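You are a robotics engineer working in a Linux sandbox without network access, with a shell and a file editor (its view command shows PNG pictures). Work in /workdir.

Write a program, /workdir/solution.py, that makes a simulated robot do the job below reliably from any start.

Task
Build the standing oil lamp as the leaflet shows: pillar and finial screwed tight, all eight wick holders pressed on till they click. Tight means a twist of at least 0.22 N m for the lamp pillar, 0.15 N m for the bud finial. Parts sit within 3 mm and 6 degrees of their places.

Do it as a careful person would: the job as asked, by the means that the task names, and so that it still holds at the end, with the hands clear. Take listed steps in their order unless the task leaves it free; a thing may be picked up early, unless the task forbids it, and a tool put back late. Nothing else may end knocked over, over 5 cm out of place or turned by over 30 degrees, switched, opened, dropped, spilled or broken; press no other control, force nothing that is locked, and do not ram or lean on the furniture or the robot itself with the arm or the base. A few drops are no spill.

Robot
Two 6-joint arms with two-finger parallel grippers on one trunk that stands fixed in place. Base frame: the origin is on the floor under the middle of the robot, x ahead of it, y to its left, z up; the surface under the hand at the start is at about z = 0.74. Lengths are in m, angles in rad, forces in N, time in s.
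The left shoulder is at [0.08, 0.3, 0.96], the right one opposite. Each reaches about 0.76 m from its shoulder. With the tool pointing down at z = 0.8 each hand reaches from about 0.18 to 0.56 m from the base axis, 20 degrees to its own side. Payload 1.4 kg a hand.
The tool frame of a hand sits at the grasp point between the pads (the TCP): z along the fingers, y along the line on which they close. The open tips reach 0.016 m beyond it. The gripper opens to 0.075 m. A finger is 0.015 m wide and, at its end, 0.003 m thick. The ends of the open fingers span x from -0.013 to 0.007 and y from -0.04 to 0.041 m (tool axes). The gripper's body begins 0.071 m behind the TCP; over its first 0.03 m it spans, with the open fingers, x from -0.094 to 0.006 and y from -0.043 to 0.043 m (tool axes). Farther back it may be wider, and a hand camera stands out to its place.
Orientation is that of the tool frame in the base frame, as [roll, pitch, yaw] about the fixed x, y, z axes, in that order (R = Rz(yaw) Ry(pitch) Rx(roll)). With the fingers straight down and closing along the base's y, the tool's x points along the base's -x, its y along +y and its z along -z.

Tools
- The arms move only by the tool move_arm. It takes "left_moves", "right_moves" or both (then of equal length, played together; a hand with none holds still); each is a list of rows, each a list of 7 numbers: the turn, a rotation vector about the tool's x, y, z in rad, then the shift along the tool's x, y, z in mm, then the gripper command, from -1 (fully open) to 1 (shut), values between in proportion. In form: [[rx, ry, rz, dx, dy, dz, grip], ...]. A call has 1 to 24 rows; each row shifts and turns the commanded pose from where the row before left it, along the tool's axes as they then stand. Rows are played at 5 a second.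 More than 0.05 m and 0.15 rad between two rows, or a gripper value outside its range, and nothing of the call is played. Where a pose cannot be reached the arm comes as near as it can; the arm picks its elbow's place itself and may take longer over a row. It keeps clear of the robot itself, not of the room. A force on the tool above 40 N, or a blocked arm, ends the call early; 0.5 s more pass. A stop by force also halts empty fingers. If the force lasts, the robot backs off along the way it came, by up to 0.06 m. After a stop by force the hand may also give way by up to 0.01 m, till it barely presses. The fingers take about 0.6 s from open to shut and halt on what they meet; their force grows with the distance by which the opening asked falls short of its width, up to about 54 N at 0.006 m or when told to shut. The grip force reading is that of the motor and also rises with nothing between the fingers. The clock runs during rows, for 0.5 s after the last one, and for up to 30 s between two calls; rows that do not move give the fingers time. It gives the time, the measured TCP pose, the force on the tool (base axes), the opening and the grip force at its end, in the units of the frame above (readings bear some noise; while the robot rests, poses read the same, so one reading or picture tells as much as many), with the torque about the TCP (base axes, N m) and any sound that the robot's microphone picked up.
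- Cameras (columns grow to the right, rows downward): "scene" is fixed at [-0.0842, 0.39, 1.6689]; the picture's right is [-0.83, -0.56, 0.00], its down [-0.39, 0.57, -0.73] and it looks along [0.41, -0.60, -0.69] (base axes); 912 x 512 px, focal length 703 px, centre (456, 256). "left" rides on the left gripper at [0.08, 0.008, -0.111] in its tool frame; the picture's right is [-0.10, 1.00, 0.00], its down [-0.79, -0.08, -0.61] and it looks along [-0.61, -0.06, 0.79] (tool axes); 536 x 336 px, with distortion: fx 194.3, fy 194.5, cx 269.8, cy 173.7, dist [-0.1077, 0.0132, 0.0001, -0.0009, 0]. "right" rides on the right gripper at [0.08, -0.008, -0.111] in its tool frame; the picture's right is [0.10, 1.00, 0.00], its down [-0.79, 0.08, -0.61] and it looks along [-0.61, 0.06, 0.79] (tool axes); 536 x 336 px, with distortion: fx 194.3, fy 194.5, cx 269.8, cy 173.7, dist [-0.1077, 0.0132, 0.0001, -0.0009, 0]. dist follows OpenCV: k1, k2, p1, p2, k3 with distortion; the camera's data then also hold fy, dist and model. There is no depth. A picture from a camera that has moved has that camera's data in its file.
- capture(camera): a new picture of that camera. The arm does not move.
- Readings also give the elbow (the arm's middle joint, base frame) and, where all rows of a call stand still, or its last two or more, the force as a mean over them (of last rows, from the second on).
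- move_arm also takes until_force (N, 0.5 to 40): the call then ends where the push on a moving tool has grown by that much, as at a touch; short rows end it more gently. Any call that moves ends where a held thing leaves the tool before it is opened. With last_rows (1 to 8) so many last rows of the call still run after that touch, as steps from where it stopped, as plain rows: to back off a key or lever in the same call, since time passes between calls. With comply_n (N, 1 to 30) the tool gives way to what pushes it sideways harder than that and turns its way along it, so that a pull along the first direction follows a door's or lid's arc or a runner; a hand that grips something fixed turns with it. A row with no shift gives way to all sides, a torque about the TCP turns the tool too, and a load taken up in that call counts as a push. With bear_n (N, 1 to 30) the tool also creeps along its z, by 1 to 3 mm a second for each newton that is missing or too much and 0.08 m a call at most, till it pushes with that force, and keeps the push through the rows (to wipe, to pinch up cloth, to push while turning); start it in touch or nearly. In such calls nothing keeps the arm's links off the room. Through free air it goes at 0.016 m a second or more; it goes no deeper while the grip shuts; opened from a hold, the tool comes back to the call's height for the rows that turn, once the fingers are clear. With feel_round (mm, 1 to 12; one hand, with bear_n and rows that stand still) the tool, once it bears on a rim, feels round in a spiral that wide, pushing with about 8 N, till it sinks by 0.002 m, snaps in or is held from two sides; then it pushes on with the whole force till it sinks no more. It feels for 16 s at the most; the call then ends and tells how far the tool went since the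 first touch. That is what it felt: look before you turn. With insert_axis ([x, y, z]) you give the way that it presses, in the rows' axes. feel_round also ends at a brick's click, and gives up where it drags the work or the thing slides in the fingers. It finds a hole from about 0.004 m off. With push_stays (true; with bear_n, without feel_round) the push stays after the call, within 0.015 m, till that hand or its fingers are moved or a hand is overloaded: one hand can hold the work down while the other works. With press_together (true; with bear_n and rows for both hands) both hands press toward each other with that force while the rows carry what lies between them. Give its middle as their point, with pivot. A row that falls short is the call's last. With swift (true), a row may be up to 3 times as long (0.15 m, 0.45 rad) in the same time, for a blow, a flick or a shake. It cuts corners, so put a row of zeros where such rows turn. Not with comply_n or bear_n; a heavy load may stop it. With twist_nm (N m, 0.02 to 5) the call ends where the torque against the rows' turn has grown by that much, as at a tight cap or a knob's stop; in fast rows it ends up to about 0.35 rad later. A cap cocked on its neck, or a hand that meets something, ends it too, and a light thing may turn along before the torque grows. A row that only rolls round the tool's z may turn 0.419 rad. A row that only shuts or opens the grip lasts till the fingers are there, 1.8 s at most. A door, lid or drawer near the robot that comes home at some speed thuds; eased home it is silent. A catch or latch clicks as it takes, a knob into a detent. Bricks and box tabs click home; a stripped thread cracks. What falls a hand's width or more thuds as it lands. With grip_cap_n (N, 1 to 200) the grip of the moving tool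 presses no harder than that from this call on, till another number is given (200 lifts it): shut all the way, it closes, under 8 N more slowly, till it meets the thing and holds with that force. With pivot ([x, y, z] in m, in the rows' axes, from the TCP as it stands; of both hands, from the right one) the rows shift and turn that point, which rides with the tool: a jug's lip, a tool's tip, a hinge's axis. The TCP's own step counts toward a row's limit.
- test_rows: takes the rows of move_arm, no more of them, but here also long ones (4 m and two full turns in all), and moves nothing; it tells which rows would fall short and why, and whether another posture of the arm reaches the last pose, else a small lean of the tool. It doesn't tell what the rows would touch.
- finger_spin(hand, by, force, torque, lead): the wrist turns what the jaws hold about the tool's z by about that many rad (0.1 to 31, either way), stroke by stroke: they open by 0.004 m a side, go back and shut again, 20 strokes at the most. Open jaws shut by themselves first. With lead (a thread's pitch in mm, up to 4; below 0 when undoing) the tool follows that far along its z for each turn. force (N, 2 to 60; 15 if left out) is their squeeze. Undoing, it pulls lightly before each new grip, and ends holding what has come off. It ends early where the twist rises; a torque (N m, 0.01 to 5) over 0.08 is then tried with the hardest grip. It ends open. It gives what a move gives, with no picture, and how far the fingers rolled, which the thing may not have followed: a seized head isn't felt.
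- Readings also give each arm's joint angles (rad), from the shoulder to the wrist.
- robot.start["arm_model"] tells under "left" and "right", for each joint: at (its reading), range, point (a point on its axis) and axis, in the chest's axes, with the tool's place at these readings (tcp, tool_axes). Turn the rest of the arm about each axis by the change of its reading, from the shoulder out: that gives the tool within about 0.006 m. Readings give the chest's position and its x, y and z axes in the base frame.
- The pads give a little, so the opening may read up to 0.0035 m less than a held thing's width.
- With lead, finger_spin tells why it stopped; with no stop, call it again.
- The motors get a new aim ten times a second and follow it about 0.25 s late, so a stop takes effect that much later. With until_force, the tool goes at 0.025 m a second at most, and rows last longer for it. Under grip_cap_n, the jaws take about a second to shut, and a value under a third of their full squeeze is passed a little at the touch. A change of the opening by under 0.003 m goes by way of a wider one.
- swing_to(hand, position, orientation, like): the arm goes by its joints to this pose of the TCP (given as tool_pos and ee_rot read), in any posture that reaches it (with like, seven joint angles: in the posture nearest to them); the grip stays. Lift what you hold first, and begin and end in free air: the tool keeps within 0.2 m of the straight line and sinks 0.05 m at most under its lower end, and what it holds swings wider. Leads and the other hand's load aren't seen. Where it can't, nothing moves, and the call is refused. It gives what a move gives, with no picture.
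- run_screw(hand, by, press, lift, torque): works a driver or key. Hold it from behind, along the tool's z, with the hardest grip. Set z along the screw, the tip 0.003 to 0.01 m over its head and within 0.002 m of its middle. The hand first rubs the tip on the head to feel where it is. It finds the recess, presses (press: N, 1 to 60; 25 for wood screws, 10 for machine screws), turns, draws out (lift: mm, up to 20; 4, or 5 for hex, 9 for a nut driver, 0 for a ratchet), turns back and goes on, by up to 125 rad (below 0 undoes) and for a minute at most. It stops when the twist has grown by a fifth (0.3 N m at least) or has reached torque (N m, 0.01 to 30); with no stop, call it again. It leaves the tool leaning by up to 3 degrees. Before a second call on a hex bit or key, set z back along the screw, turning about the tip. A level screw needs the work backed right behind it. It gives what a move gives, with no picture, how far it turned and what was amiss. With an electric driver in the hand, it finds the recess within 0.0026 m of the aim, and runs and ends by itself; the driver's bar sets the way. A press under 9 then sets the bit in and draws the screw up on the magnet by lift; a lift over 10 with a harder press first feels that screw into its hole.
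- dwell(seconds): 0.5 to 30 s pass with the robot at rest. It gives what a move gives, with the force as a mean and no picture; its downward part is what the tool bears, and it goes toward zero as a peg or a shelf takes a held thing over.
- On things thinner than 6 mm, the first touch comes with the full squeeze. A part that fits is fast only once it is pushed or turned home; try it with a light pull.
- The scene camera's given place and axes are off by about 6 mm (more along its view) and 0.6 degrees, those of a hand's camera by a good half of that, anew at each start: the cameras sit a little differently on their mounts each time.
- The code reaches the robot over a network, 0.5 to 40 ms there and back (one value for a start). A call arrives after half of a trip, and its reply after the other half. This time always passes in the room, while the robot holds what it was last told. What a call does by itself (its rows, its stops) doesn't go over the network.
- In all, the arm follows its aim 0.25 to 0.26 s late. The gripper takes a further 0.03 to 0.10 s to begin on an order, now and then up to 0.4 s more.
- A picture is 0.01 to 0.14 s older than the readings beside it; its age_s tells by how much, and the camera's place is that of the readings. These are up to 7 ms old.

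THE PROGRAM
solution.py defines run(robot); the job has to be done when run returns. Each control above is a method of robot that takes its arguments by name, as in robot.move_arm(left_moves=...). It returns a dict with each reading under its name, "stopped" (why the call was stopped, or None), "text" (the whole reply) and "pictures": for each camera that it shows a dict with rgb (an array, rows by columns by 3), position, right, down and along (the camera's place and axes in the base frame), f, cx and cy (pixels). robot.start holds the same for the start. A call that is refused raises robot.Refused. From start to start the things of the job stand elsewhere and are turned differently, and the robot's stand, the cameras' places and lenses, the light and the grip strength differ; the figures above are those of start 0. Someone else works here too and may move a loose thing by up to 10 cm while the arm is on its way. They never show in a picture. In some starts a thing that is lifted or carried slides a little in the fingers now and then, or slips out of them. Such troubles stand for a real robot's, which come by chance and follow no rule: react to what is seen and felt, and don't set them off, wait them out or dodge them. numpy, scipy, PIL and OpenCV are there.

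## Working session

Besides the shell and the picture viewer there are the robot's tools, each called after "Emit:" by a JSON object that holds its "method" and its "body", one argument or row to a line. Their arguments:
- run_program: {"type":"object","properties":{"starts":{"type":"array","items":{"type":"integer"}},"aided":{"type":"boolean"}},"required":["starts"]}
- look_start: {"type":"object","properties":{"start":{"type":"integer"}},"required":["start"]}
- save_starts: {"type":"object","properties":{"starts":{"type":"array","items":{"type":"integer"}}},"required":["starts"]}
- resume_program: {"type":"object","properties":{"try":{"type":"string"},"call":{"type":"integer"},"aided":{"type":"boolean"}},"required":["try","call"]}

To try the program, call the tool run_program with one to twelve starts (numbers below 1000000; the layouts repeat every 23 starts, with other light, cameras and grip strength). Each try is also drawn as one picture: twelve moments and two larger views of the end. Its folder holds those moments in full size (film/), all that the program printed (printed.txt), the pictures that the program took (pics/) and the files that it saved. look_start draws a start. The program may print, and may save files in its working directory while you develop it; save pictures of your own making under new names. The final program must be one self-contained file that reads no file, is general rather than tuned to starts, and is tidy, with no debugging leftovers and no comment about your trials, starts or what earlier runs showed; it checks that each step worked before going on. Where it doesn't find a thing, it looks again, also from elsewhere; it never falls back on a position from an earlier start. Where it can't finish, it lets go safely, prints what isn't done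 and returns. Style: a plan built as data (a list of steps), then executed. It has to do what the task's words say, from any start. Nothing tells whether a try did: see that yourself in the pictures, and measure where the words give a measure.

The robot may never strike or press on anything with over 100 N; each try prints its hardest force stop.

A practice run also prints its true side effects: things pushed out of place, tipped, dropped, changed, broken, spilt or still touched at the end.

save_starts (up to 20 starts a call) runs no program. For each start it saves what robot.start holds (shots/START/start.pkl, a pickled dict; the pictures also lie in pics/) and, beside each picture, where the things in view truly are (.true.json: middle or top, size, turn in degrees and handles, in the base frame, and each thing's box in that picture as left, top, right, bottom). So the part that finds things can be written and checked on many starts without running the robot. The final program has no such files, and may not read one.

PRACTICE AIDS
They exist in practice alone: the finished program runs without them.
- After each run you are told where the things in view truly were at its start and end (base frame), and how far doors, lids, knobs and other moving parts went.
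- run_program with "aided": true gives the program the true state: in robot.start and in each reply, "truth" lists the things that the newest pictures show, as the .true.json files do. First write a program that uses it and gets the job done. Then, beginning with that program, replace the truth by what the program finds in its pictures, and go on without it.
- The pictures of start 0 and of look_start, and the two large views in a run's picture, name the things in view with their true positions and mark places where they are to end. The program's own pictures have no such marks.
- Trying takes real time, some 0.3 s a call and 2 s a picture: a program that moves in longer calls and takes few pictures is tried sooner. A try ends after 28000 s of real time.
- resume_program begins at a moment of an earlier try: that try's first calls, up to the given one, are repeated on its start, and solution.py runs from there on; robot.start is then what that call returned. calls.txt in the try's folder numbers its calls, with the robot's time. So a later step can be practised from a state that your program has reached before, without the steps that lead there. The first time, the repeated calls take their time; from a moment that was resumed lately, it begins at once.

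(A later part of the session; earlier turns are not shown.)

```bash
cd /workdir && cat src/h_scene.py src/f_find.py
```

```text
from g_plan import *


# ---------------------------------------------------------------- keeping track of the work

class Scene:
    """The hands, the bench and the parts, as last seen."""

    PARKED = np.array([-50, -25, 115, 70, 90, 0]) * DEG
    # bearing toward the other arm, reach, height, yaw and tilt of the tool
    TOUR = np.array([(-10, 0.22, 0.98, 50, 5), (-45, 0.24, 0.99, 20, 22), (-35, 0.26, 0.93, -35, 8),
                     (-15, 0.29, 1.02, 0, 30), (0, 0.29, 0.93, -55, 12), (15, 0.22, 0.99, -20, 18),
                     (25, 0.32, 0.95, 40, 25), (50, 0.33, 0.98, 0, 32), (42, 0.30, 1.0, -45, 20),
                     (30, 0.30, 0.93, 0, -8)])

    def __init__(self, robot):
        self.hands = [Hand(robot, side) for side in ("right", "left")]
        self.map, self.bench, self.tours, self.surveyed = TableMap(), None, 0, False
        self.lamp, self.loose, self.strays, self.doubted = [], [], [], None
        self.unused = [*SHAPES, *[HOLDER] * 7]

    def others(self, *without):
        return [thing for thing in self.lamp + self.loose + self.strays if thing not in without]

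    def nearest(self, point):
        return min(self.hands, key=lambda hand: length(point - hand.model.base))

    def space(self, hand, gap=None, without=()):
        """The room that a hand has while the other one is parked: as it is, or empty and open by a gap."""
        other = self.hands[self.hands[0] is hand].model
        tool, skeleton = other.tools(self.PARKED)
        limbs = np.linspace(np.vstack([other.base - 0.08 * UP, skeleton[:-1]]), skeleton, 8).reshape(-1, 1, 3)
        clouds = [apply(tool, hand_corners(Hand.OPEN)), (limbs + grid_of(0.04, 0.04)).reshape(-1, 3)]
        clouds += [thing.points for thing in self.others(*without)] + ([self.bench.points] if self.bench else [])
        return Space(hand.model, np.vstack(clouds), gap or hand.gap, None if gap else hand.load)

    def travel(self, hand, tool):
        self.park(self.hands[self.hands[0] is hand])
        hand.travel(self.space(hand), tool)

    def park(self, hand):
        if abs(hand.q - self.PARKED).max() > 8 * DEG:
            hand.travel(self.space(hand), hand.model.tools(self.PARKED)[0])

    def look(self, hand):
        view = hand.picture()
        if self.bench:
            view.placed = self.map.register(view)
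            hand.slack, hand.offset = view.slack, np.eye(4)
        if hand.load:
            hand.load.frame = view.tool @ hand.load.in_hand
        return view

    def tour(self):
        """Views of the whole table, each time from somewhat different places."""
        views, change = [], (0, 1, -1)[self.tours % 3] * np.array([8, 0.03, -0.02, 10, 4])
        bearing, reach, height, yaw, tilt = (self.TOUR + change).T
        self.tours += 1
        for hand in self.hands:
            model = hand.model
            places = model.base * (1, 1, 0) + apply_each(turns(2, model.mirror * bearing * DEG),
                                                         np.c_[reach, 0 * reach, height][:, None])[:, 0]
            tools = shifted(tool_turns(model.mirror * (bearing + yaw) * DEG, tilt * DEG), places)
            for tool in tools[self.space(hand, Hand.OPEN).room_at(tools) > Space.FREE]:
                self.travel(hand, tool)
                hand.open_to(Hand.OPEN)
                views.append(self.look(hand))
            self.park(hand)
            views.append(self.look(hand))
        return views

    def survey(self):
        """Find the lamp and all parts that are not yet on it. A doubted part of the lamp may be among them."""
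        for hand in self.hands:
            self.park(hand)
        for attempt in range(3):
            views = self.tour()
            if not self.bench:
                if self.map.calibrate(views) < 300:
                    continue
                self.bench = Bench(views)
            for end in apply(self.bench.board, [(0, -0.07, 0), (0, 0.07, 0)]) if attempt else ():
                views += self.examine(self.nearest(end), end, 0.04)
            finder = Finder(self.bench, views)
            if self.lamp:
                self.follow_lamp(finder)
            doubted = [part.shape for part in self.lamp if part is self.doubted]
            self.loose, self.strays = finder.find(self.unused + doubted)
            if len(self.loose) > len(self.unused):
                self.lamp.remove(self.doubted)
                self.unused.append(self.doubted.shape)
            if len(self.loose) == len(self.unused):
                break
        if not self.bench:
            raise Trouble("the table cannot be made out")
        self.doubted, self.surveyed = None, True

    def follow_lamp(self, finder):
        chosen = finder.best_views(self.lamp[0].middle)
        for reach in (0.1, 0.03, 0.008):
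            shifts = grid_of(reach, reach / 5)
            gain = sum(finder.score(part.shape, part.frame, chosen, shifts)[0] for part in self.lamp)
            for part in self.lamp:
                part.frame = shifted(part.frame, shifts[gain.argmax()])
        self.fit_lamp([finder.views[k] for k in chosen[:4]], 5 * MM)
        for part in self.lamp:
            finder.explain(part)

    def viewpoints(self, hand, point, radius):
        """Two poses from which a place is seen well, from directions far apart."""
        spin, tilt, distance = grid(np.arange(-90, 91, 15), np.arange(-15, 56, 10), (0.06, 0.1, 0.15, 0.21))
        tools = tool_turns(heading(point - hand.model.base) + spin * DEG, tilt * DEG)
        ahead = np.c_[np.full(len(spin), 0.012 + 0.55 * radius), 0 * spin, distance + 0.3 * radius]
        tools = shifted(tools, point - apply_each(tools, ahead[:, None])[:, 0])
        space = self.space(hand)
        free = hand.model.postures(tools)[1] > 6 * DEG
        free[free] = space.room_at(tools[free]) > Space.FREE + 0.002
        tools = tools[free]
        if not len(tools):
            raise Trouble("no place to look from")
        eyes = (tools @ hand.model.mount)[:, :3, 3]
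        blockers = thin(space.points[length(space.points - point) > radius + 0.012], 0.01)
        cost = length(eyes - point) + 0.2 * (segment_distance(blockers, point, eyes[:, None]).min(1) < 0.012)
        cost += 0.5 * behind_trunk(eyes, point - (radius, 0, 0.01))
        ways = unit(eyes - point)
        apart = np.minimum(np.arccos(np.clip(ways @ ways.T, -1, 1)), 45 * DEG)
        q = hand.model.postures(tools)[0]
        effort = length(q - q[:, None]) + 0.3 * length(q - hand.q)[:, None]
        pair = np.unravel_index(np.argmin(cost + cost[:, None] - 0.25 * apart + 0.03 * effort), apart.shape)
        return tools[list(pair)]

    def examine(self, hand, point, radius):
        views = []
        for tool in self.viewpoints(hand, point, radius):
            self.travel(hand, tool)
            views.append(self.look(hand))
        return views

    def inspect(self, hand, thing):
        """Look closely at a loose thing and, unless all has just been surveyed, at what stands round it."""
        views, height = self.examine(hand, thing.middle, thing.shape.radius), thing.position[2]
        share = self.fit_loose(thing, views, 5 * MM, 0.3 * MM, search=True)
        finder = Finder(self.bench, views)
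        if share < (UNSEEN if finder.shows(thing) > 0.4 else 0.6):
            raise Trouble(f"the {thing.shape.name} is not where it was")
        thing.frame = raised(thing.frame, height - thing.position[2])
        if self.surveyed:
            return
        if any(finder.shows(other) < -0.5 for other in self.others() if length(other.position - thing.position) < 0.15):
            raise Trouble("things are not where they were")
        for other in self.others():
            finder.explain(other)
        for radius, point in finder.spots():
            if radius > 5 * MM and length(point - thing.position) < 0.12 and finder.filled(point + 0.009 * UP):
                raise Trouble("something stands where nothing stood")

    def fit_loose(self, thing, views, aside, up, search=False):
        """Refit a loose thing. In views that the table's grain has not placed, it may seem higher or lower."""
        beaks, others, placed = thing.shape.beaks, self.others(thing), all(view.placed for view in views)
        turn, shift = 0.1 * UP * (beaks > 0 or not thing.upright), (aside, aside, up if placed else 3 * MM)
        if search:
            angles = range(0, 360 // beaks, 8) if beaks else [0] if thing.upright else (0, -10, 10)
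            share = fit([thing], views, turn, shift, others, spins(thing, angles), 6)
            if placed:
                return share
        rises = [0] if placed else (0, -3, 3, -6, 6)
        return fit([thing], views, turn, shift, others, [pose(UP * rise * MM) for rise in rises])

    def fit_held(self, hand, view):
        """Refit a held part. The picture does not tell how far off it is; if it has slid, it did so up or down."""
        thing, across = hand.load, view.tool[:3, 1]
        thing.frame = view.tool @ thing.in_hand
        before, ray = thing.middle, unit(thing.middle - view.eye)
        flat = np.eye(3) - np.outer(ray, ray)
        spin = 3 * (thing.shape.beaks > 0) * thing.frame[:3, 2]
        turn = np.column_stack([0.3 * across, 0.15 * np.cross(across, UP), spin]) * DEG
        slides = np.r_[0, 4 * MM, -np.arange(4 * MM, max(thing.shape.height - thing.shape.grip_height, 0.013), 4 * MM)]
        large = max(2 * thing.shape.radius, thing.shape.height) > 0.08
        lead, starts = 0.04 if large else 0.12, [pose(UP * slide) for slide in slides]
        share = fit([thing], [view], turn, 0.3 * MM * flat, self.lamp, starts, 5, lead)
        moved = flat @ (thing.middle - before)
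        slide = moved[2] / flat[2, 2]
        slide -= np.clip(slide, *np.array([-1.3, 1.3]) * MM / np.sqrt(flat[2, 2]))
        thing.frame = shifted(thing.frame, before + moved + slide * ray[2] * ray - thing.middle)
        if thing.shape is not HOLDER:
            swung = Thing(thing.shape, thing.frame)
            starts = [turn_about(apply(view.tool, 0.009 * UP), across * angle * DEG) for angle in (0, -7, 7, -14, 14)]
            better = fit([swung], [view], turn * (12, 1, 1), 0.3 * MM * flat, self.lamp, starts, 5)
            if better > share + lead:
                thing.frame, share = swung.frame, better
        thing.in_hand = inverse(view.tool) @ thing.frame
        return share

    def part(self, shape):
        return next(part for part in self.lamp if part.shape is shape)

    def on_dish(self, dish):
        """A dish on the lamp with the holders on it."""
        return [dish] + [part for part in self.lamp if part.shape is HOLDER
                         and abs(part.position[2] - dish.position[2]) < 0.01]

    def fit_lamp(self, views, doubt=2 * MM, held=()):
        """Refit the lamp's place and the turn of its dishes, and fit each view to the lamp in return."""
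        others = [*self.loose, *held]
        share = fit(self.lamp, views, (0, 0, 0), (doubt, doubt, 0), others, reach=5)
        self.fit_dishes(views, others)
        for view in views:
            seen = [Thing(part.shape, part.frame) for part in self.lamp]
            fit(seen, [view], (0.15 * DEG, 0.15 * DEG, 0), np.full(3, 0.3 * MM), others, reach=3)
            view.offset = self.lamp[0].frame @ inverse(seen[0].frame)
        return share

    def fit_dishes(self, views, others):
        for dish in (part for part in self.lamp if part.shape.beaks):
            group, yaw = self.on_dish(dish), dish.yaw
            seen = [Thing(part.shape, part.frame) for part in group]
            fit(seen, views, 0.1 * UP, np.full(3, MM), others + [part for part in self.lamp if part not in group],
                spins(dish, sorted(range(-15, 16, 3), key=abs)))
            for part in group:
                part.frame = turn_about(dish.position, UP * (seen[0].yaw - yaw)) @ part.frame
from e_bench import *
from scipy.linalg import block_diag
from scipy.optimize import linear_sum_assignment


# ---------------------------------------------------------------- finding the parts

UNSEEN = 0.3


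class Finder:
    """Explains what several views show of brass by the silhouettes of parts."""

    def __init__(self, bench, views):
        self.bench, self.views = bench, views
        self.evidence = [bench.evidence(view) for view in views]

    def explain(self, thing):
        """Take a known thing out of the evidence."""
        for view, evidence in zip(self.views, self.evidence):
            if view.inside(view.project(thing.points)).any():
                covered = thing.shape.paint(view, thing.frame, np.zeros(2), view.table.shape[::-1])
                evidence[grown(covered, 2)[..., None] & (evidence > 0)] = 0

    def spots(self):
        """Radii and middles of the lumps that no view sees through, the widest first. The board may hide a part."""
        places, found = Overhead.everywhere(), []
        on_board = inset(self.bench.board, Bench.BOARD, places)
        for layer, (floor, where) in enumerate([(0.0, on_board < 0), (Bench.BOARD_HEIGHT, on_board > -0.004)]):
            masks = [(evidence[..., layer] > 0, evidence[..., layer] < 0) for evidence in self.evidence]
            full, empty = Overhead.votes(self.views, masks, floor + 0.009)
            solid = full > 2.5 * empty + 0.5
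            solid |= grown(solid, 3) & (empty < 0.5) & (on_board > -0.012)
            solid &= where & (self.bench.open_top(places) > -0.02)
            depth = blur(np.float32(ndimage.distance_transform_edt(solid)), 1) * Overhead.CELL
            for cell in np.argwhere((depth == ndimage.maximum_filter(depth, 7)) & (depth > 3.2 * MM)):
                found.append((depth[tuple(cell)], Overhead.points(cell, floor)))
        return sorted(found, key=lambda spot: -spot[0])

    def filled(self, point):
        """Whether all views show a part at a point."""
        return all(sample(evidence, view.project(point)).max() > 0 for view, evidence in zip(self.views, self.evidence))

    def best_views(self, point, count=8):
        told = [np.mean(abs(sample(evidence, view.project(point + grid_of(0.012, 0.006))))) / length(view.eye - point)
                for view, evidence in zip(self.views, self.evidence)]
        return [k for k in np.argsort(told)[::-1][:count] if told[k] > 0]

    def score(self, shape, frame, chosen, shifts=np.zeros((1, 3))):
        """For shifts of a part: the area that it explains less what it wrongly covers, and that as a share."""
        points = apply(frame, shape.skin)
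        middle, cell = points.mean(0), max(shape.radius / 6, 2.5 * MM)
        gain, told, total = np.zeros(len(shifts)), np.zeros(len(shifts)), 1e-9
        for k in chosen:
            view = self.views[k]
            distance = length(middle - view.eye)
            across = (points - view.eye) @ np.linalg.svd((middle - view.eye)[None])[2][1:].T
            across *= (distance / length(points - view.eye))[:, None]
            kept = np.unique(np.floor(across / cell) @ (1, 4096), return_index=True)[1]
            moves = view.project(middle + shifts) - view.project(middle)
            values = sample(self.evidence[k], view.project(points[kept]) + moves[:, None])
            values = np.where(points[kept, 2] < TABLE_Z + Bench.BOARD_HEIGHT, values[..., 0], values[..., 1])
            gain += np.sum(values, 1) * cell ** 2 / distance
            told += np.sum(abs(values), 1) * cell ** 2 / distance
            total += len(kept) * cell ** 2 / distance
        return gain, gain / np.maximum(told, 0.4 * total)

    def match(self, shape, frames, chosen, reach):
        """The best of some poses, each shifted over the table: its gain, its share and the pose."""
        def best(frame, reach, step):
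            shifts = grid_of(reach, step)
            gain, share = self.score(shape, frame, chosen, shifts)
            return gain.max(), share[gain.argmax()], shifted(frame, shifts[gain.argmax()])

        frame = max((best(frame, reach, reach / 3) for frame in frames), key=lambda found: found[0])[2]
        return best(frame, reach / 3, reach / 12)

    def guesses(self, radius, point):
        """The parts and rests that best explain a lump of this radius here, by area and outline, the best first."""
        chosen, found = self.best_views(point + 0.01 * UP), []
        for shape in SHAPES if chosen else ():
            if not 0.45 * shape.radius - 2 * MM < radius < shape.radius + 0.012:
                continue
            for rest in shape.rests():
                period = 360 // shape.beaks if shape.beaks else 1 if abs(rest[2, 2]) > 0.99 else 360
                frames = shifted(turns(2, np.arange(0, period, min(period / 10, 20)) * DEG)[:period] @ rest, point)
                gain, share, frame = self.match(shape, frames, chosen, 0.009)
                found.append([gain * max(share, 0) * (1 if rest[2, 2] > 0.99 else 0.75), share, frame, shape])
        found = [guess for guess in sorted(found, key=lambda guess: -guess[0])[:4] if guess[1] > 0.1]
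        for guess in found:
            views, thing = [self.views[k] for k in chosen[:6]], Thing(guess[3], guess[2])
            guess[0] *= fit([thing], views, (0, 0, 0), (2 * MM, 2 * MM, 0), reach=3) ** 2
        return sorted(found, key=lambda guess: -guess[0])

    def shows(self, thing):
        """From 1, where the views show the thing in its place, to -1, where they show that place empty."""
        return self.score(thing.shape, thing.frame, self.best_views(thing.middle))[1][0]

    def find(self, wanted):
        """Things of the wanted shapes as far as they are seen, and whatever else stands about."""
        lumps = []
        for _ in range(2):
            for radius, point in self.spots():
                guesses = self.guesses(radius, point)
                if guesses and guesses[0][1] > 0.4:
                    lumps.append(guesses)
                    self.explain(Thing(guesses[0][3], guesses[0][2]))
        choice = [[next((guess for guess in lump if guess[3] is shape), None) for shape in wanted] for lump in lumps]
        worth = np.array([[guess[0] / lump[0][0] * lump[0][1] if guess else 0 for guess in row]
                          for lump, row in zip(lumps, choice)]).reshape(len(lumps), len(wanted))
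        taken = {i: choice[i][j] for i, j in zip(*linear_sum_assignment(-worth)) if worth[i, j] > 0.25}
        return ([Thing(guess[3], guess[2]) for guess in taken.values()],
                [Thing(lump[0][3], lump[0][2]) for i, lump in enumerate(lumps) if i not in taken])


def grid_of(reach, step):
    """Level shifts in a square."""
    steps = np.arange(-reach, reach + step / 2, step)
    return np.column_stack(grid(steps, steps, [0.0]))


def hand_pixels(view):
    """Where the hand shows in its own camera's picture."""
    if not hasattr(view, "hand"):
        fingers = [(block + (0, view.gap / 2, 0)) * (1, side, 1) for block in FINGER.blocks for side in (1, -1)]
        region = np.zeros(view.table.shape, np.uint8)
        for block in fingers + PALM.blocks[:1]:
            cv2.fillConvexPoly(region, cv2.convexHull(np.int32(view.project(apply(view.tool, block)))), 1)
        view.hand = np.float32(grown(region, 4) & ~view.table & ~view.warm & ~view.pale)
    return view.hand


def depth_image(view, things):
    """How far off the nearest of some things is at each pixel."""
    points = np.vstack([thing.points for thing in things] + [np.zeros((0, 3))])
    pixels, depth = view.project(points), np.full(view.table.shape, 9, np.float32)
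    seen = view.inside(pixels, 0)
    np.minimum.at(depth, tuple(np.int32(pixels[seen] + 0.5).T[::-1]), length(points[seen] - view.eye))
    return cv2.erode(depth, np.ones((7, 7)))


def fit(things, views, turn, shift, others=(), starts=(np.eye(4),), reach=4, lead=0.04):
    """Move things as one till their outlines lie on the edges in the views.

    Returns the share of the outline that was found; it tends to UNSEEN where little of the things is in sight.
    turn and shift tell how far off they may be: for the base's axes, or as a matrix with a column for each way.
    The search begins from each of the motions in starts; the first has a lead. Other things may hide the things.
    A bright or dark background makes outlines seem a little narrower or wider; that is fitted as well.
    """
    doubt = block_diag(*(np.diag(ways) if np.ndim(ways) == 1 else ways for ways in (turn, shift)), 0.5)
    prior, pivot = np.linalg.inv(doubt @ doubt.T + 1e-12 * np.eye(7)), things[0].middle
    depths = [[depth_image(view, [other for other in (*things, *others) if other is not thing]) for thing in things]
              for view in views]

    def outlines(view, hiding, motion):
        """Points of the things as they stand now that will lie on the outline after a motion."""
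        found = []
        for thing, depth in zip(things, hiding):
            local, normals, spans = thing.shape.outline(view, motion @ thing.frame)
            points = apply(motion @ thing.frame, local)
            pixels = view.project(points)
            seen = (sample(hand_pixels(view), pixels - 2 * normals) < 0.5) & ~behind_trunk(view.eye, points) & (
                sample(depth, pixels) > length(points - view.eye) - 0.007)
            found.append((apply(thing.frame, local[seen]), normals[seen], spans[seen]))
        return view, *map(np.concatenate, zip(*found))

    def settle(motion, total, reaches):
        sights = [outlines(view, hiding, motion) for view, hiding in zip(views, depths)]
        for reach in reaches:
            normal, pull, hits, count = prior.copy(), -prior @ total, 20 * UNSEEN, 20.0
            for view, points, normals, spans in sights:
                points = apply(motion, points)
                pixels = view.project(points)
                offset, clear = find_edges(view, pixels + total[6] * normals, normals, reach)
                gain = np.sum((view.project(points + 1e-4 * np.eye(3)[:, None]) - pixels) * normals, 2).T / 1e-4
                rows = np.c_[np.cross(points - apply(motion, pivot), gain), gain, np.ones(len(gain))]
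                weight = spans * clear / (1 + (offset / (0.35 * reach)) ** 2) ** 2
                normal += (rows.T * weight) @ rows
                pull += (rows.T * weight) @ offset
                hits, count = hits + np.sum(spans * clear / (1 + offset ** 4)), count + spans.sum()
            change = np.linalg.solve(normal, pull)
            motion, total = shifted(turn_about(apply(motion, pivot), change[:3]) @ motion, change[3:6]), total + change
            total[6] = np.clip(total[6], -0.7, 0.7)
        return motion, total, hits / count

    tries = [settle(start, np.zeros(7), (reach, reach, 3, 3, 2, 2)) for start in starts]
    best = np.argmax([state[2] + lead * (state is tries[0]) for state in tries])
    motion, _, share = settle(*tries[best][:2], (2, 2, 2))
    for thing in things:
        thing.frame = motion @ thing.frame
    return share


def spins(thing, degrees):
    return [turn_about(thing.position, UP * angle * DEG) for angle in degrees]
```

```bash
cd /workdir && cat src/a_base.py
```

```text
import cv2
import numpy as np
from scipy import ndimage
from scipy.spatial.transform import Rotation

MM = 1e-3
DEG = np.pi / 180
TABLE_Z = 0.74
UP = np.array([0.0, 0.0, 1.0])


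# ---------------------------------------------------------------- geometry

def rot(vector):
    return cv2.Rodrigues(np.asarray(vector, float))[0]


def rotvec(matrix):
    return Rotation.from_matrix(matrix[:3, :3]).as_rotvec()


def pose(position=(0, 0, 0), axes=np.eye(3)):
    result = np.eye(4)
    result[:3, :3], result[:3, 3] = axes, position
    return result


def pose_from_axes(position, x, y, z):
    u, _, v = np.linalg.svd(np.array([x, y, z], float).T)
    return pose(position, u @ v)


def inverse(frame):
    return pose(-frame[:3, :3].T @ frame[:3, 3], frame[:3, :3].T)


def apply(frame, points):
    return np.asarray(points) @ frame[:3, :3].T + frame[:3, 3]


def apply_each(frames, points):
    return points @ np.swapaxes(frames[..., :3, :3], -1, -2) + frames[..., None, :3, 3]


def shifted(frames, shift):
    result = np.array(frames)
    result[..., :3, 3] += shift
    return result


def raised(frames, height):
    return shifted(frames, UP * height)


def turn_about(point, vector):
    """The motion that turns space about a line through a point."""
    axes = rot(vector)
    return pose(point - axes @ point, axes)


def between(a, b, share):
    axes = a[:3, :3] @ rot(share * rotvec(inverse(a) @ b))
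    return pose(a[:3, 3] + share * (b[:3, 3] - a[:3, 3]), axes)


def unit(vectors):
    return vectors / (np.linalg.norm(vectors, axis=-1, keepdims=True) + 1e-12)


def length(vectors):
    return np.linalg.norm(vectors, axis=-1)


def wrap(angle, period=2 * np.pi):
    return (angle + period / 2) % period - period / 2


def heading(vector):
    return np.arctan2(vector[1], vector[0])


def along(angle):
    return np.array([np.cos(angle), np.sin(angle), 0.0])


def turns(axis, angles):
    """Poses turned about the x, y or z axis (0, 1, 2), one for each angle."""
    angles, a, b = np.asarray(angles, float), (axis + 1) % 3, (axis + 2) % 3
    frames = np.tile(np.eye(4), angles.shape + (1, 1))
    frames[..., a, a] = frames[..., b, b] = np.cos(angles)
    frames[..., b, a], frames[..., a, b] = np.sin(angles), -np.sin(angles)
    return frames


def tool_turns(yaw, tilt=0.0, roll=0.0):
    """Fingers down with the gripper's body toward yaw, leaning toward yaw by tilt, rolled about the fingers."""
    return turns(2, yaw) @ turns(1, np.pi - np.asarray(tilt)) @ turns(2, roll)


def grid(*ranges):
    """All combinations of the ranges' values, one array for each range."""
    return [values.ravel() for values in np.meshgrid(*ranges, indexing="ij")]


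def thin(points, cell):
    return points[np.unique(np.floor(points / cell).astype(int), axis=0, return_index=True)[1]]


def segment_distance(points, a, b):
    share = np.clip(np.sum((points - a) * (b - a), -1) / np.sum((b - a) ** 2, -1), 0, 1)
    return length(points - a - share[..., None] * (b - a))


# ---------------------------------------------------------------- the arm as it really stands

class ArmModel:
    """Kinematics of one arm, and the errors between its readings and its true pose."""

    MOVING = [0, 1, 3, 4, 5, 6]
    UPPER, FORE, WRIST, CRANK, ELBOW_BEND = 0.264, 0.2522, 0.074, 0.02, 0.2402
    HAND = np.array([0.044, 0.0, 0.1663])
    # joint zeros (6), camera turn (3), camera shift (3), sag per N m (joints 2 to 5), play (joints 4 and 5),
    # the base's lean (2) and shift (3)
    PRIOR = np.r_[np.zeros(12), np.array([0.05, 0.09, 0.25, 0.5, 0.1, 0.08]) * DEG, np.zeros(5)]
    SPREAD = np.r_[[3 * DEG] * 6, [0.35 * DEG] * 3, [4 * MM] * 3, np.array([0.02, 0.04, 0.15, 0.2, 0.05, 0.05]) * DEG,
                   [0.5 * DEG] * 2, 8 * MM, 8 * MM, 4 * MM]
    JITTER = np.array([0.08, 0.04, 0.05, 0.08, 0.12, 0.12]) * DEG

    def __init__(self, start, side):
        model, chest = start["arm_model"][side], np.array(start["chest position"])
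        self.side, self.mirror = side, 1 if side == "right" else -1
        self.at = np.array(model["at"])[self.MOVING]
        self.limits = np.array(model["range"])[self.MOVING]
        self.points = np.array(model["point"])[self.MOVING] + chest
        self.axes = unit(np.array(model["axis"])[self.MOVING])
        self.home = pose_from_axes(model["tcp"] + chest, *model["tool_axes"])
        self.base = np.r_[self.points[0, :2], self.points[1, 2]]
        self.mount = inverse(self.read(start)) @ camera_pose(start["pictures"][side])
        self.errors = self.PRIOR.copy()

    def read(self, reply):
        axes = Rotation.from_euler("xyz", reply[self.side + "_ee_rot"]).as_matrix()
        return pose(reply[self.side + "_tool_pos"], axes)

    def angles(self, reply):
        return np.array(reply[self.side + "_joint angles"])[self.MOVING]

    def chain(self, q):
        """The tool's pose, and a point and the axis of each joint."""
        frame, points, axes = np.eye(4), [], []
        for point, axis, angle in zip(self.points, self.axes, q - self.at):
            points.append(apply(frame, point))
            axes.append(frame[:3, :3] @ axis)
            frame = frame @ turn_about(point, axis * angle)
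        return frame @ self.home, np.array(points), np.array(axes)

    def solve(self, tools):
        """Joint angles for tool poses, and whether the arm is long enough for them."""
        tools = np.asarray(tools)
        wrist = tools[..., :3, 3] - tools[..., :3, :3] @ self.HAND - self.base
        bearing = np.arctan2(wrist[..., 1], wrist[..., 0])
        c, s = np.cos(bearing)[..., None], np.sin(bearing)[..., None]
        out = c * tools[..., 0, :3] + s * tools[..., 1, :3]
        side = c * tools[..., 1, :3] - s * tools[..., 0, :3]
        pitch = np.arctan2(out[..., 2], tools[..., 2, 2]) % (2 * np.pi)
        u = length(wrist[..., :2]) - self.CRANK - self.WRIST * np.sin(pitch)
        v = wrist[..., 2] - self.WRIST * np.cos(pitch)
        stretch = (u * u + v * v - self.UPPER ** 2 - self.FORE ** 2) / (2 * self.UPPER * self.FORE)
        bend = np.arccos(np.clip(stretch, -1, np.cos(3 * DEG)))
        shoulder = np.arctan2(u, v) - np.arctan2(self.FORE * np.sin(bend), self.UPPER + self.FORE * np.cos(bend))
        elbow = bend + self.ELBOW_BEND
        q = np.stack([self.mirror * bearing, shoulder, elbow, pitch - shoulder - elbow,
                      np.pi / 2 - self.mirror * np.arcsin(np.clip(side[..., 2], -1, 1)),
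                      self.mirror * np.arctan2(side[..., 0], side[..., 1])], -1)
        return q, abs(stretch) < 1

    def postures(self, tools):
        """Joint angles as they would read at true tool poses, and how far they keep from the joints' limits."""
        q, reached = self.solve(inverse(self.stand()) @ tools)
        q = q - self.errors[:6]
        return q, np.where(reached, self.margin(q), -1.0)

    def margin(self, q):
        limits = np.minimum(q - self.limits[:, 0], self.limits[:, 1] - q).min(-1)
        return np.minimum(limits, (q[..., 2] - self.ELBOW_BEND - 2 * DEG) / 2)

    def within(self, q, margin):
        return np.clip(q, self.limits[:, 0] + margin, self.limits[:, 1] - margin)

    def tools(self, q):
        """True tool poses and skeletons for joint angles as read."""
        tools, skeletons = self.forward(q + self.errors[:6])
        return self.stand() @ tools, apply(self.stand(), skeletons)

    def forward(self, q):
        """Tool poses for arrays of joint angles, and the arm's skeleton: shoulder, elbow, wrist, the wrist's motor."""
        bearing, shoulder, elbow, wrist, swing, roll = np.moveaxis(np.asarray(q)[..., None], -2, 0)
        out = np.concatenate([np.cos(bearing), self.mirror * np.sin(bearing), 0 * bearing], -1)
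        side = np.cross(UP, out)

        def way(pitch):
            return np.sin(pitch) * out + np.cos(pitch) * UP

        pitch = shoulder + elbow + wrist
        first = self.base + self.CRANK * out
        second = first + self.UPPER * way(shoulder)
        third = second + self.FORE * way(shoulder + elbow - self.ELBOW_BEND)
        centre = third + self.WRIST * way(pitch)
        z = np.sin(swing) * way(pitch) + self.mirror * np.cos(swing) * side
        x, y = way(pitch + np.pi / 2), np.cross(z, way(pitch + np.pi / 2))
        x, y = np.cos(roll) * x + self.mirror * np.sin(roll) * y, np.cos(roll) * y - self.mirror * np.sin(roll) * x
        tools = np.zeros(out.shape[:-1] + (4, 4))
        tools[..., :3, :3], tools[..., 3, 3] = np.stack([x, y, z], -1), 1
        tools[..., :3, 3] = centre + tools[..., :3, :3] @ self.HAND
        return tools, np.stack([first, second, third, centre, centre + 0.06 * way(pitch - np.pi / 2)], -2)

    def torques(self, q):
        """The torque of the arm's weight about each joint."""
        tool, points, axes = self.chain(q)
        wrist, torques = apply(tool, -self.HAND), np.zeros(6)
        masses = [(1.4, (points[1] + points[2]) / 2), (1.0, (points[2] + points[3]) / 2),
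                  (0.45, 0.7 * wrist + 0.3 * points[3]), (0.9, wrist + 0.053 * tool[:3, 2])]
        for j in range(1, 5):
            moment = sum(mass * (centre - points[j]) for mass, centre in masses[j - 1:])
            torques[j] = 9.81 * (axes[j, 1] * moment[0] - axes[j, 0] * moment[1])
        return torques

    def error_terms(self, q):
        """How the error figures add up to each joint's error in this posture."""
        torques = np.diag(self.torques(q))
        return np.hstack([np.eye(6), np.zeros((6, 6)), torques[:, 1:5], np.tanh(torques[:, 3:5] / 0.03),
                          np.zeros((6, 5))])

    def stand(self):
        return shifted(turn_about(self.base, np.r_[self.errors[18:20], 0]), self.errors[20:23])

    def correction(self, q, slack=0.0):
        """The motion that takes the pose as read to the true pose."""
        true = self.stand() @ self.chain(q + self.error_terms(q) @ self.errors + slack)[0]
        return true @ inverse(self.chain(q)[0])

    def camera_in_tool(self):
        return self.mount @ pose(self.errors[9:12], rot(self.errors[6:9]))

    def twists(self, q, camera):
        """The camera's twist (turn, then shift at the origin) for each error figure and for each joint."""
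        terms = self.error_terms(q)
        _, points, axes = self.chain(q + terms @ self.errors)
        points, axes = apply(self.stand(), points), axes @ self.stand()[:3, :3].T
        joints = np.vstack([axes.T, np.cross(points, axes).T])
        figures = joints @ terms
        figures[:, 6:9] = np.vstack([camera[:3, :3], np.cross(camera[:3, 3], camera[:3, :3].T).T])
        figures[3:, 9:12] = camera[:3, :3]
        figures[:, 18:20] = np.vstack([np.eye(3), np.cross(self.base, np.eye(3)).T])[:, :2]
        figures[3:, 20:23] = np.eye(3)
        return figures, joints


# ---------------------------------------------------------------- pictures

def camera_pose(picture):
    return pose_from_axes(picture["position"], picture["right"], picture["down"], picture["along"])


def blur(image, sigma):
    return cv2.GaussianBlur(image, (0, 0), sigma)


def grown(mask, pixels):
    """A mask widened by so many pixels, or narrowed if that is negative."""
    disc = cv2.getStructuringElement(cv2.MORPH_ELLIPSE, (2 * abs(pixels) + 1,) * 2)
    return (cv2.dilate if pixels > 0 else cv2.erode)(np.uint8(mask), disc) > 0


def sample(image, pixels, outside=0.0):
    """Bilinear values of an image at an array of pixels."""
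    flat = np.asarray(pixels, np.float32).reshape(-1, 2)
    padded = np.zeros((len(flat) // 512 + 1, 512, 2), np.float32)
    padded.reshape(-1, 2)[:len(flat)] = flat
    values = cv2.remap(image, padded, None, cv2.INTER_LINEAR, borderValue=(outside,) * 4)
    return values.reshape(-1, *image.shape[2:])[:len(flat)].reshape(np.shape(pixels)[:-1] + image.shape[2:])


class View:
    """A picture with its camera's pose. Its pixels are sorted into table, warm (brass, wood) and pale (paper)."""

    def __init__(self, picture, arm=None, reply=None):
        self.rgb = np.asarray(picture["rgb"]).astype(np.float32)
        self.focal = np.array([picture["f"], picture.get("fy", picture["f"])])
        self.centre = np.array([picture["cx"], picture["cy"]], float)
        self.dist = np.array(picture.get("dist", np.zeros(5)), float)
        self.given = self.camera = camera_pose(picture)
        self.arm, self.slack = arm, np.zeros(6)
        if arm:
            self.q, self.gap = arm.angles(reply), reply[arm.side + "_finger_gap"]
            self.place()
        red, green, blue = np.moveaxis(np.log(blur(self.rgb, 0.8) + 6), 2, 0)
        teal = (green - red > 0.15) & (blue - red > 0.1) & (green - blue > -0.12)
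        hue, light = np.median([(blue - red)[teal], green[teal]], 1) if teal.sum() > 200 else (0.35, 4.9)
        self.table = (blue - red > 0.45 * hue) & (green - red > 0.12) & (green - blue > -0.12)
        self.warm = (green - blue > 0.2) & ~self.table
        self.pale = (green > light + 0.2) & ~self.warm & ~self.table

    def place(self):
        """Put the camera where the arm's model says that it was."""
        arm = self.arm
        self.tool = arm.correction(self.q, self.slack) @ self.given @ inverse(arm.mount)
        self.camera = self.tool @ arm.camera_in_tool()

    @property
    def eye(self):
        return self.camera[:3, 3]

    def project(self, points):
        local = (points - self.eye) @ self.camera[:3, :3]
        x, y = np.moveaxis(local[..., :2] / np.maximum(local[..., 2:], 1e-4), -1, 0)
        k1, k2, p1, p2, _ = self.dist
        r2 = np.minimum(x * x + y * y, 6.0)
        scale = 1 + r2 * (k1 + k2 * r2)
        bent = [x * scale + 2 * p1 * x * y + p2 * (r2 + 2 * x * x), y * scale + p1 * (r2 + 2 * y * y) + 2 * p2 * x * y]
        return np.clip(np.stack(bent, -1) * self.focal + self.centre, -9e3, 9e3)

    def region(self, corners):
        """The pixels within a flat polygon in space."""
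        rim = np.linspace(corners, np.roll(corners, -1, 0), 60, axis=1).reshape(-1, 3)
        local = apply(inverse(self.camera), rim)
        local[:, 2] = np.maximum(local[:, 2], length(local[:, :2]) / 2.4)
        mask = np.zeros(self.table.shape, np.uint8)
        return cv2.fillPoly(mask, [np.int32(self.project(apply(self.camera, local)) * 16)], 1, shift=4) > 0

    def inside(self, pixels, border=2):
        rows, columns = self.rgb.shape[:2]
        return np.all((pixels > border) & (pixels < np.array([columns, rows]) - 1 - border), -1)


# ---------------------------------------------------------------- the table's grain as a reference

class TableMap:
    """A mosaic of the table top's grain. Matching pictures by it calibrates the arms and places each picture."""

    CELL, ORIGIN, SHAPE = 1.25 * MM, np.array([-0.05, -1.0]), (800, 1400)
    HALF_PATCH, STRIDE = 18, 24

    def __init__(self):
        self.total = np.zeros(self.SHAPE, np.float32)
        self.weight = np.zeros(self.SHAPE, np.float32)

    @classmethod
    def points(cls, cells):
        xy = cls.ORIGIN + np.asarray(cells) * cls.CELL
        return np.concatenate([xy, np.full(xy.shape[:-1] + (1,), TABLE_Z)], -1)

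    @classmethod
    def grain(cls, view):
        """The view's band-passed table grain seen from straight above, and the weight of each cell."""
        coarse = cls.points(np.moveaxis(np.mgrid[1.5:cls.SHAPE[0]:4, 1.5:cls.SHAPE[1]:4], 0, -1))
        pixels = cv2.resize(view.project(coarse).astype(np.float32), cls.SHAPE[::-1])
        distance = length(coarse - view.eye)
        sharp = np.clip(1.25 - distance ** 1.5 / np.sqrt(view.eye[2] - TABLE_Z) / view.focal[0] / (3.2 * MM), 0, 1)
        clear = cv2.erode(view.table.astype(np.uint8), np.ones((7, 7)), borderValue=0).astype(np.float32)
        weight = (cv2.remap(clear, pixels, None, cv2.INTER_LINEAR) > 0.99) * cv2.resize(
            sharp.astype(np.float32), cls.SHAPE[::-1])
        mask = (weight > 0).astype(np.float32)
        shade = cv2.remap(blur(np.log(view.rgb.sum(2) + 9), 0.5), pixels, None, cv2.INTER_LINEAR) * mask
        fine, broad = (blur(shade, sigma) / (blur(mask, sigma) + 1e-6) for sigma in (1.0, 3.2))
        return np.clip(fine - broad, -0.015, 0.015) * mask, weight

    @classmethod
    def match(cls, first, second, reach):
        """Table points in the first grain picture, the same in the second, and how sure each pair is."""
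        (a, mask_a), (b, mask_b) = [np.float32([image, weight > 0]) for image, weight in (first, second)]
        half, steps = cls.HALF_PATCH, int(np.ceil(reach / cls.CELL)) + 1
        edge = half + steps
        cover = cv2.blur(mask_a * mask_b, (2 * half + 1,) * 2)[edge:-edge:cls.STRIDE, edge:-edge:cls.STRIDE]
        found = []
        for i, j in np.argwhere(cover > 0.4) * cls.STRIDE + edge:
            patch = np.s_[i - half:i + half + 1, j - half:j + half + 1]
            window = np.s_[i - edge:i + edge + 1, j - edge:j + edge + 1]
            cross, own, other, area = (cv2.matchTemplate(big, small, cv2.TM_CCORR) for big, small in (
                (b[window], a[patch]), (mask_b[window], a[patch] ** 2),
                (b[window] ** 2, mask_a[patch]), (mask_b[window], mask_a[patch])))
            score = cross / np.sqrt(np.maximum(own * other, 1e-10)) * (area > 0.25 * a[patch].size)
            sure = score * np.sqrt(np.maximum(area, 0) / a[patch].size)
            u, v = np.unravel_index(sure.argmax(), sure.shape)
            if sure[u, v] < 0.33 or not (0 < u < 2 * steps and 0 < v < 2 * steps):
                continue
            fine = [np.clip((low - high) / (2 * min(low + high - 2 * top, -1e-6)), -1, 1)
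                    for low, top, high in (score[u - 1:u + 2, v], score[u, v - 1:v + 2])]
            middle = np.argwhere(mask_a[patch] * mask_b[patch] > 0).mean(0) + (i - half, j - half)
            found.append([*middle, *(middle + (u - steps, v - steps) + fine), sure[u, v]])
        found = np.array(found).reshape(-1, 5)
        return cls.points(found[:, :2]), cls.points(found[:, 2:4]), found[:, 4]

    @staticmethod
    def ground(view, local):
        """Where rays (as points in the camera's frame) meet the table, and how that moves with the camera's twist."""
        rays = local @ view.camera[:3, :3].T
        points = view.eye + rays * ((TABLE_Z - view.eye[2]) / rays[:, 2:])
        slide = np.zeros((len(rays), 2, 3))
        slide[:, 0, 0] = slide[:, 1, 1] = 1
        slide[:, :, 2] = -rays[:, :2] / rays[:, 2:]
        return points[:, :2], np.concatenate([np.cross(points[:, None], slide), slide], 2)

    def calibrate(self, views, reaches=(0.04, 0.025, 0.01, 0.004, 0.003)):
        """Fit the arms' errors so that all views agree on the grain. Returns how many matches agree."""
        for reach in reaches:
            agreeing = self._adjust(views, self._link(views, reach), reach)
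        self.total[:], self.weight[:] = 0, 0
        for view in views:
            self.add(self.grain(view))
        return agreeing

    def _link(self, views, reach):
        grains = [(np.float16(image), weight > 0) for image, weight in map(self.grain, views)]
        seen, links = [mask[::8, ::8] for _, mask in grains], []
        for i, view in enumerate(views):
            shared = [np.sum(seen[i] & seen[j]) for j in range(i)]
            for j in set(np.argsort(shared)[-4:]) | set(range(max(i - 2, 0), i)):
                a, b, sure = self.match(grains[i], grains[j], reach)
                if len(sure) >= 4:
                    links.append((i, j, apply(inverse(view.camera), a), apply(inverse(views[j].camera), b), sure))
        return links

    def _adjust(self, views, links, reach):
        arms = list({view.arm.side: view.arm for view in views}.values())
        count = len(ArmModel.PRIOR)
        spread = np.r_[np.tile(ArmModel.SPREAD, len(arms)), np.tile(ArmModel.JITTER, len(views))]
        agreeing = 0
        for scale in np.geomspace(reach / 2, max(reach / 16, 0.5 * MM), 10):
            twists = np.zeros((len(views), 6, len(spread)))
            for i, view in enumerate(views):
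                first, own = count * arms.index(view.arm), count * len(arms) + 6 * i
                twists[i, :, first:first + count], twists[i, :, own:own + 6] = view.arm.twists(view.q, view.camera)
            offset = np.concatenate([arm.errors - arm.PRIOR for arm in arms] + [view.slack for view in views])
            normal, pull, agreeing = np.diag(spread ** -2), offset / spread ** 2, 0
            for i, j, a, b, sure in links:
                (here, move_a), (there, move_b) = self.ground(views[i], a), self.ground(views[j], b)
                miss = length(here - there)
                weight = np.repeat(sure ** 2 / (1 + (miss / scale) ** 2) ** 2 / (1.5 * scale) ** 2, 2)
                move, both = np.concatenate([move_a, -move_b], 2).reshape(-1, 12), np.vstack([twists[i], twists[j]])
                normal += both.T @ ((move.T * weight) @ move) @ both
                pull += both.T @ ((move.T * weight) @ (here - there).ravel())
                agreeing += np.sum(miss < MM)
            step = -np.linalg.solve(normal, pull)
            for k, arm in enumerate(arms):
                arm.errors = arm.errors + step[count * k:count * (k + 1)]
            for view, change in zip(views, step[count * len(arms):].reshape(-1, 6)):
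                view.slack = view.slack + change
                view.place()
        return agreeing

    def add(self, grain):
        self.total += grain[0] * grain[1] ** 2
        self.weight += grain[1] ** 2

    def register(self, view):
        """Correct a hand camera's pose by the mosaic, and add the picture to it. True if they matched."""
        mosaic = (self.total / (self.weight + 1e-6), self.weight)
        a, b, sure = self.match(self.grain(view), mosaic, 5 * MM)
        local, spread, miss = apply(inverse(view.camera), a), 1.5 * ArmModel.JITTER, np.zeros(0)
        for scale in np.geomspace(3 * MM, 0.5 * MM, 8) if len(sure) >= 6 else ():
            here, move = self.ground(view, local)
            miss = length(here - b[:, :2])
            weight = np.repeat(sure ** 2 / (1 + (miss / scale) ** 2) ** 2 / scale ** 2, 2)
            move = move.reshape(-1, 6) @ view.arm.twists(view.q, view.camera)[1]
            view.slack = view.slack - np.linalg.solve(
                (move.T * weight) @ move + np.diag(spread ** -2),
                (move.T * weight) @ (here - b[:, :2]).ravel() + view.slack / spread ** 2)
            view.place()
        if np.sum(miss < MM) < 6:
            view.slack = np.zeros(6)
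            view.place()
            return False
        self.add(self.grain(view))
        return True
```

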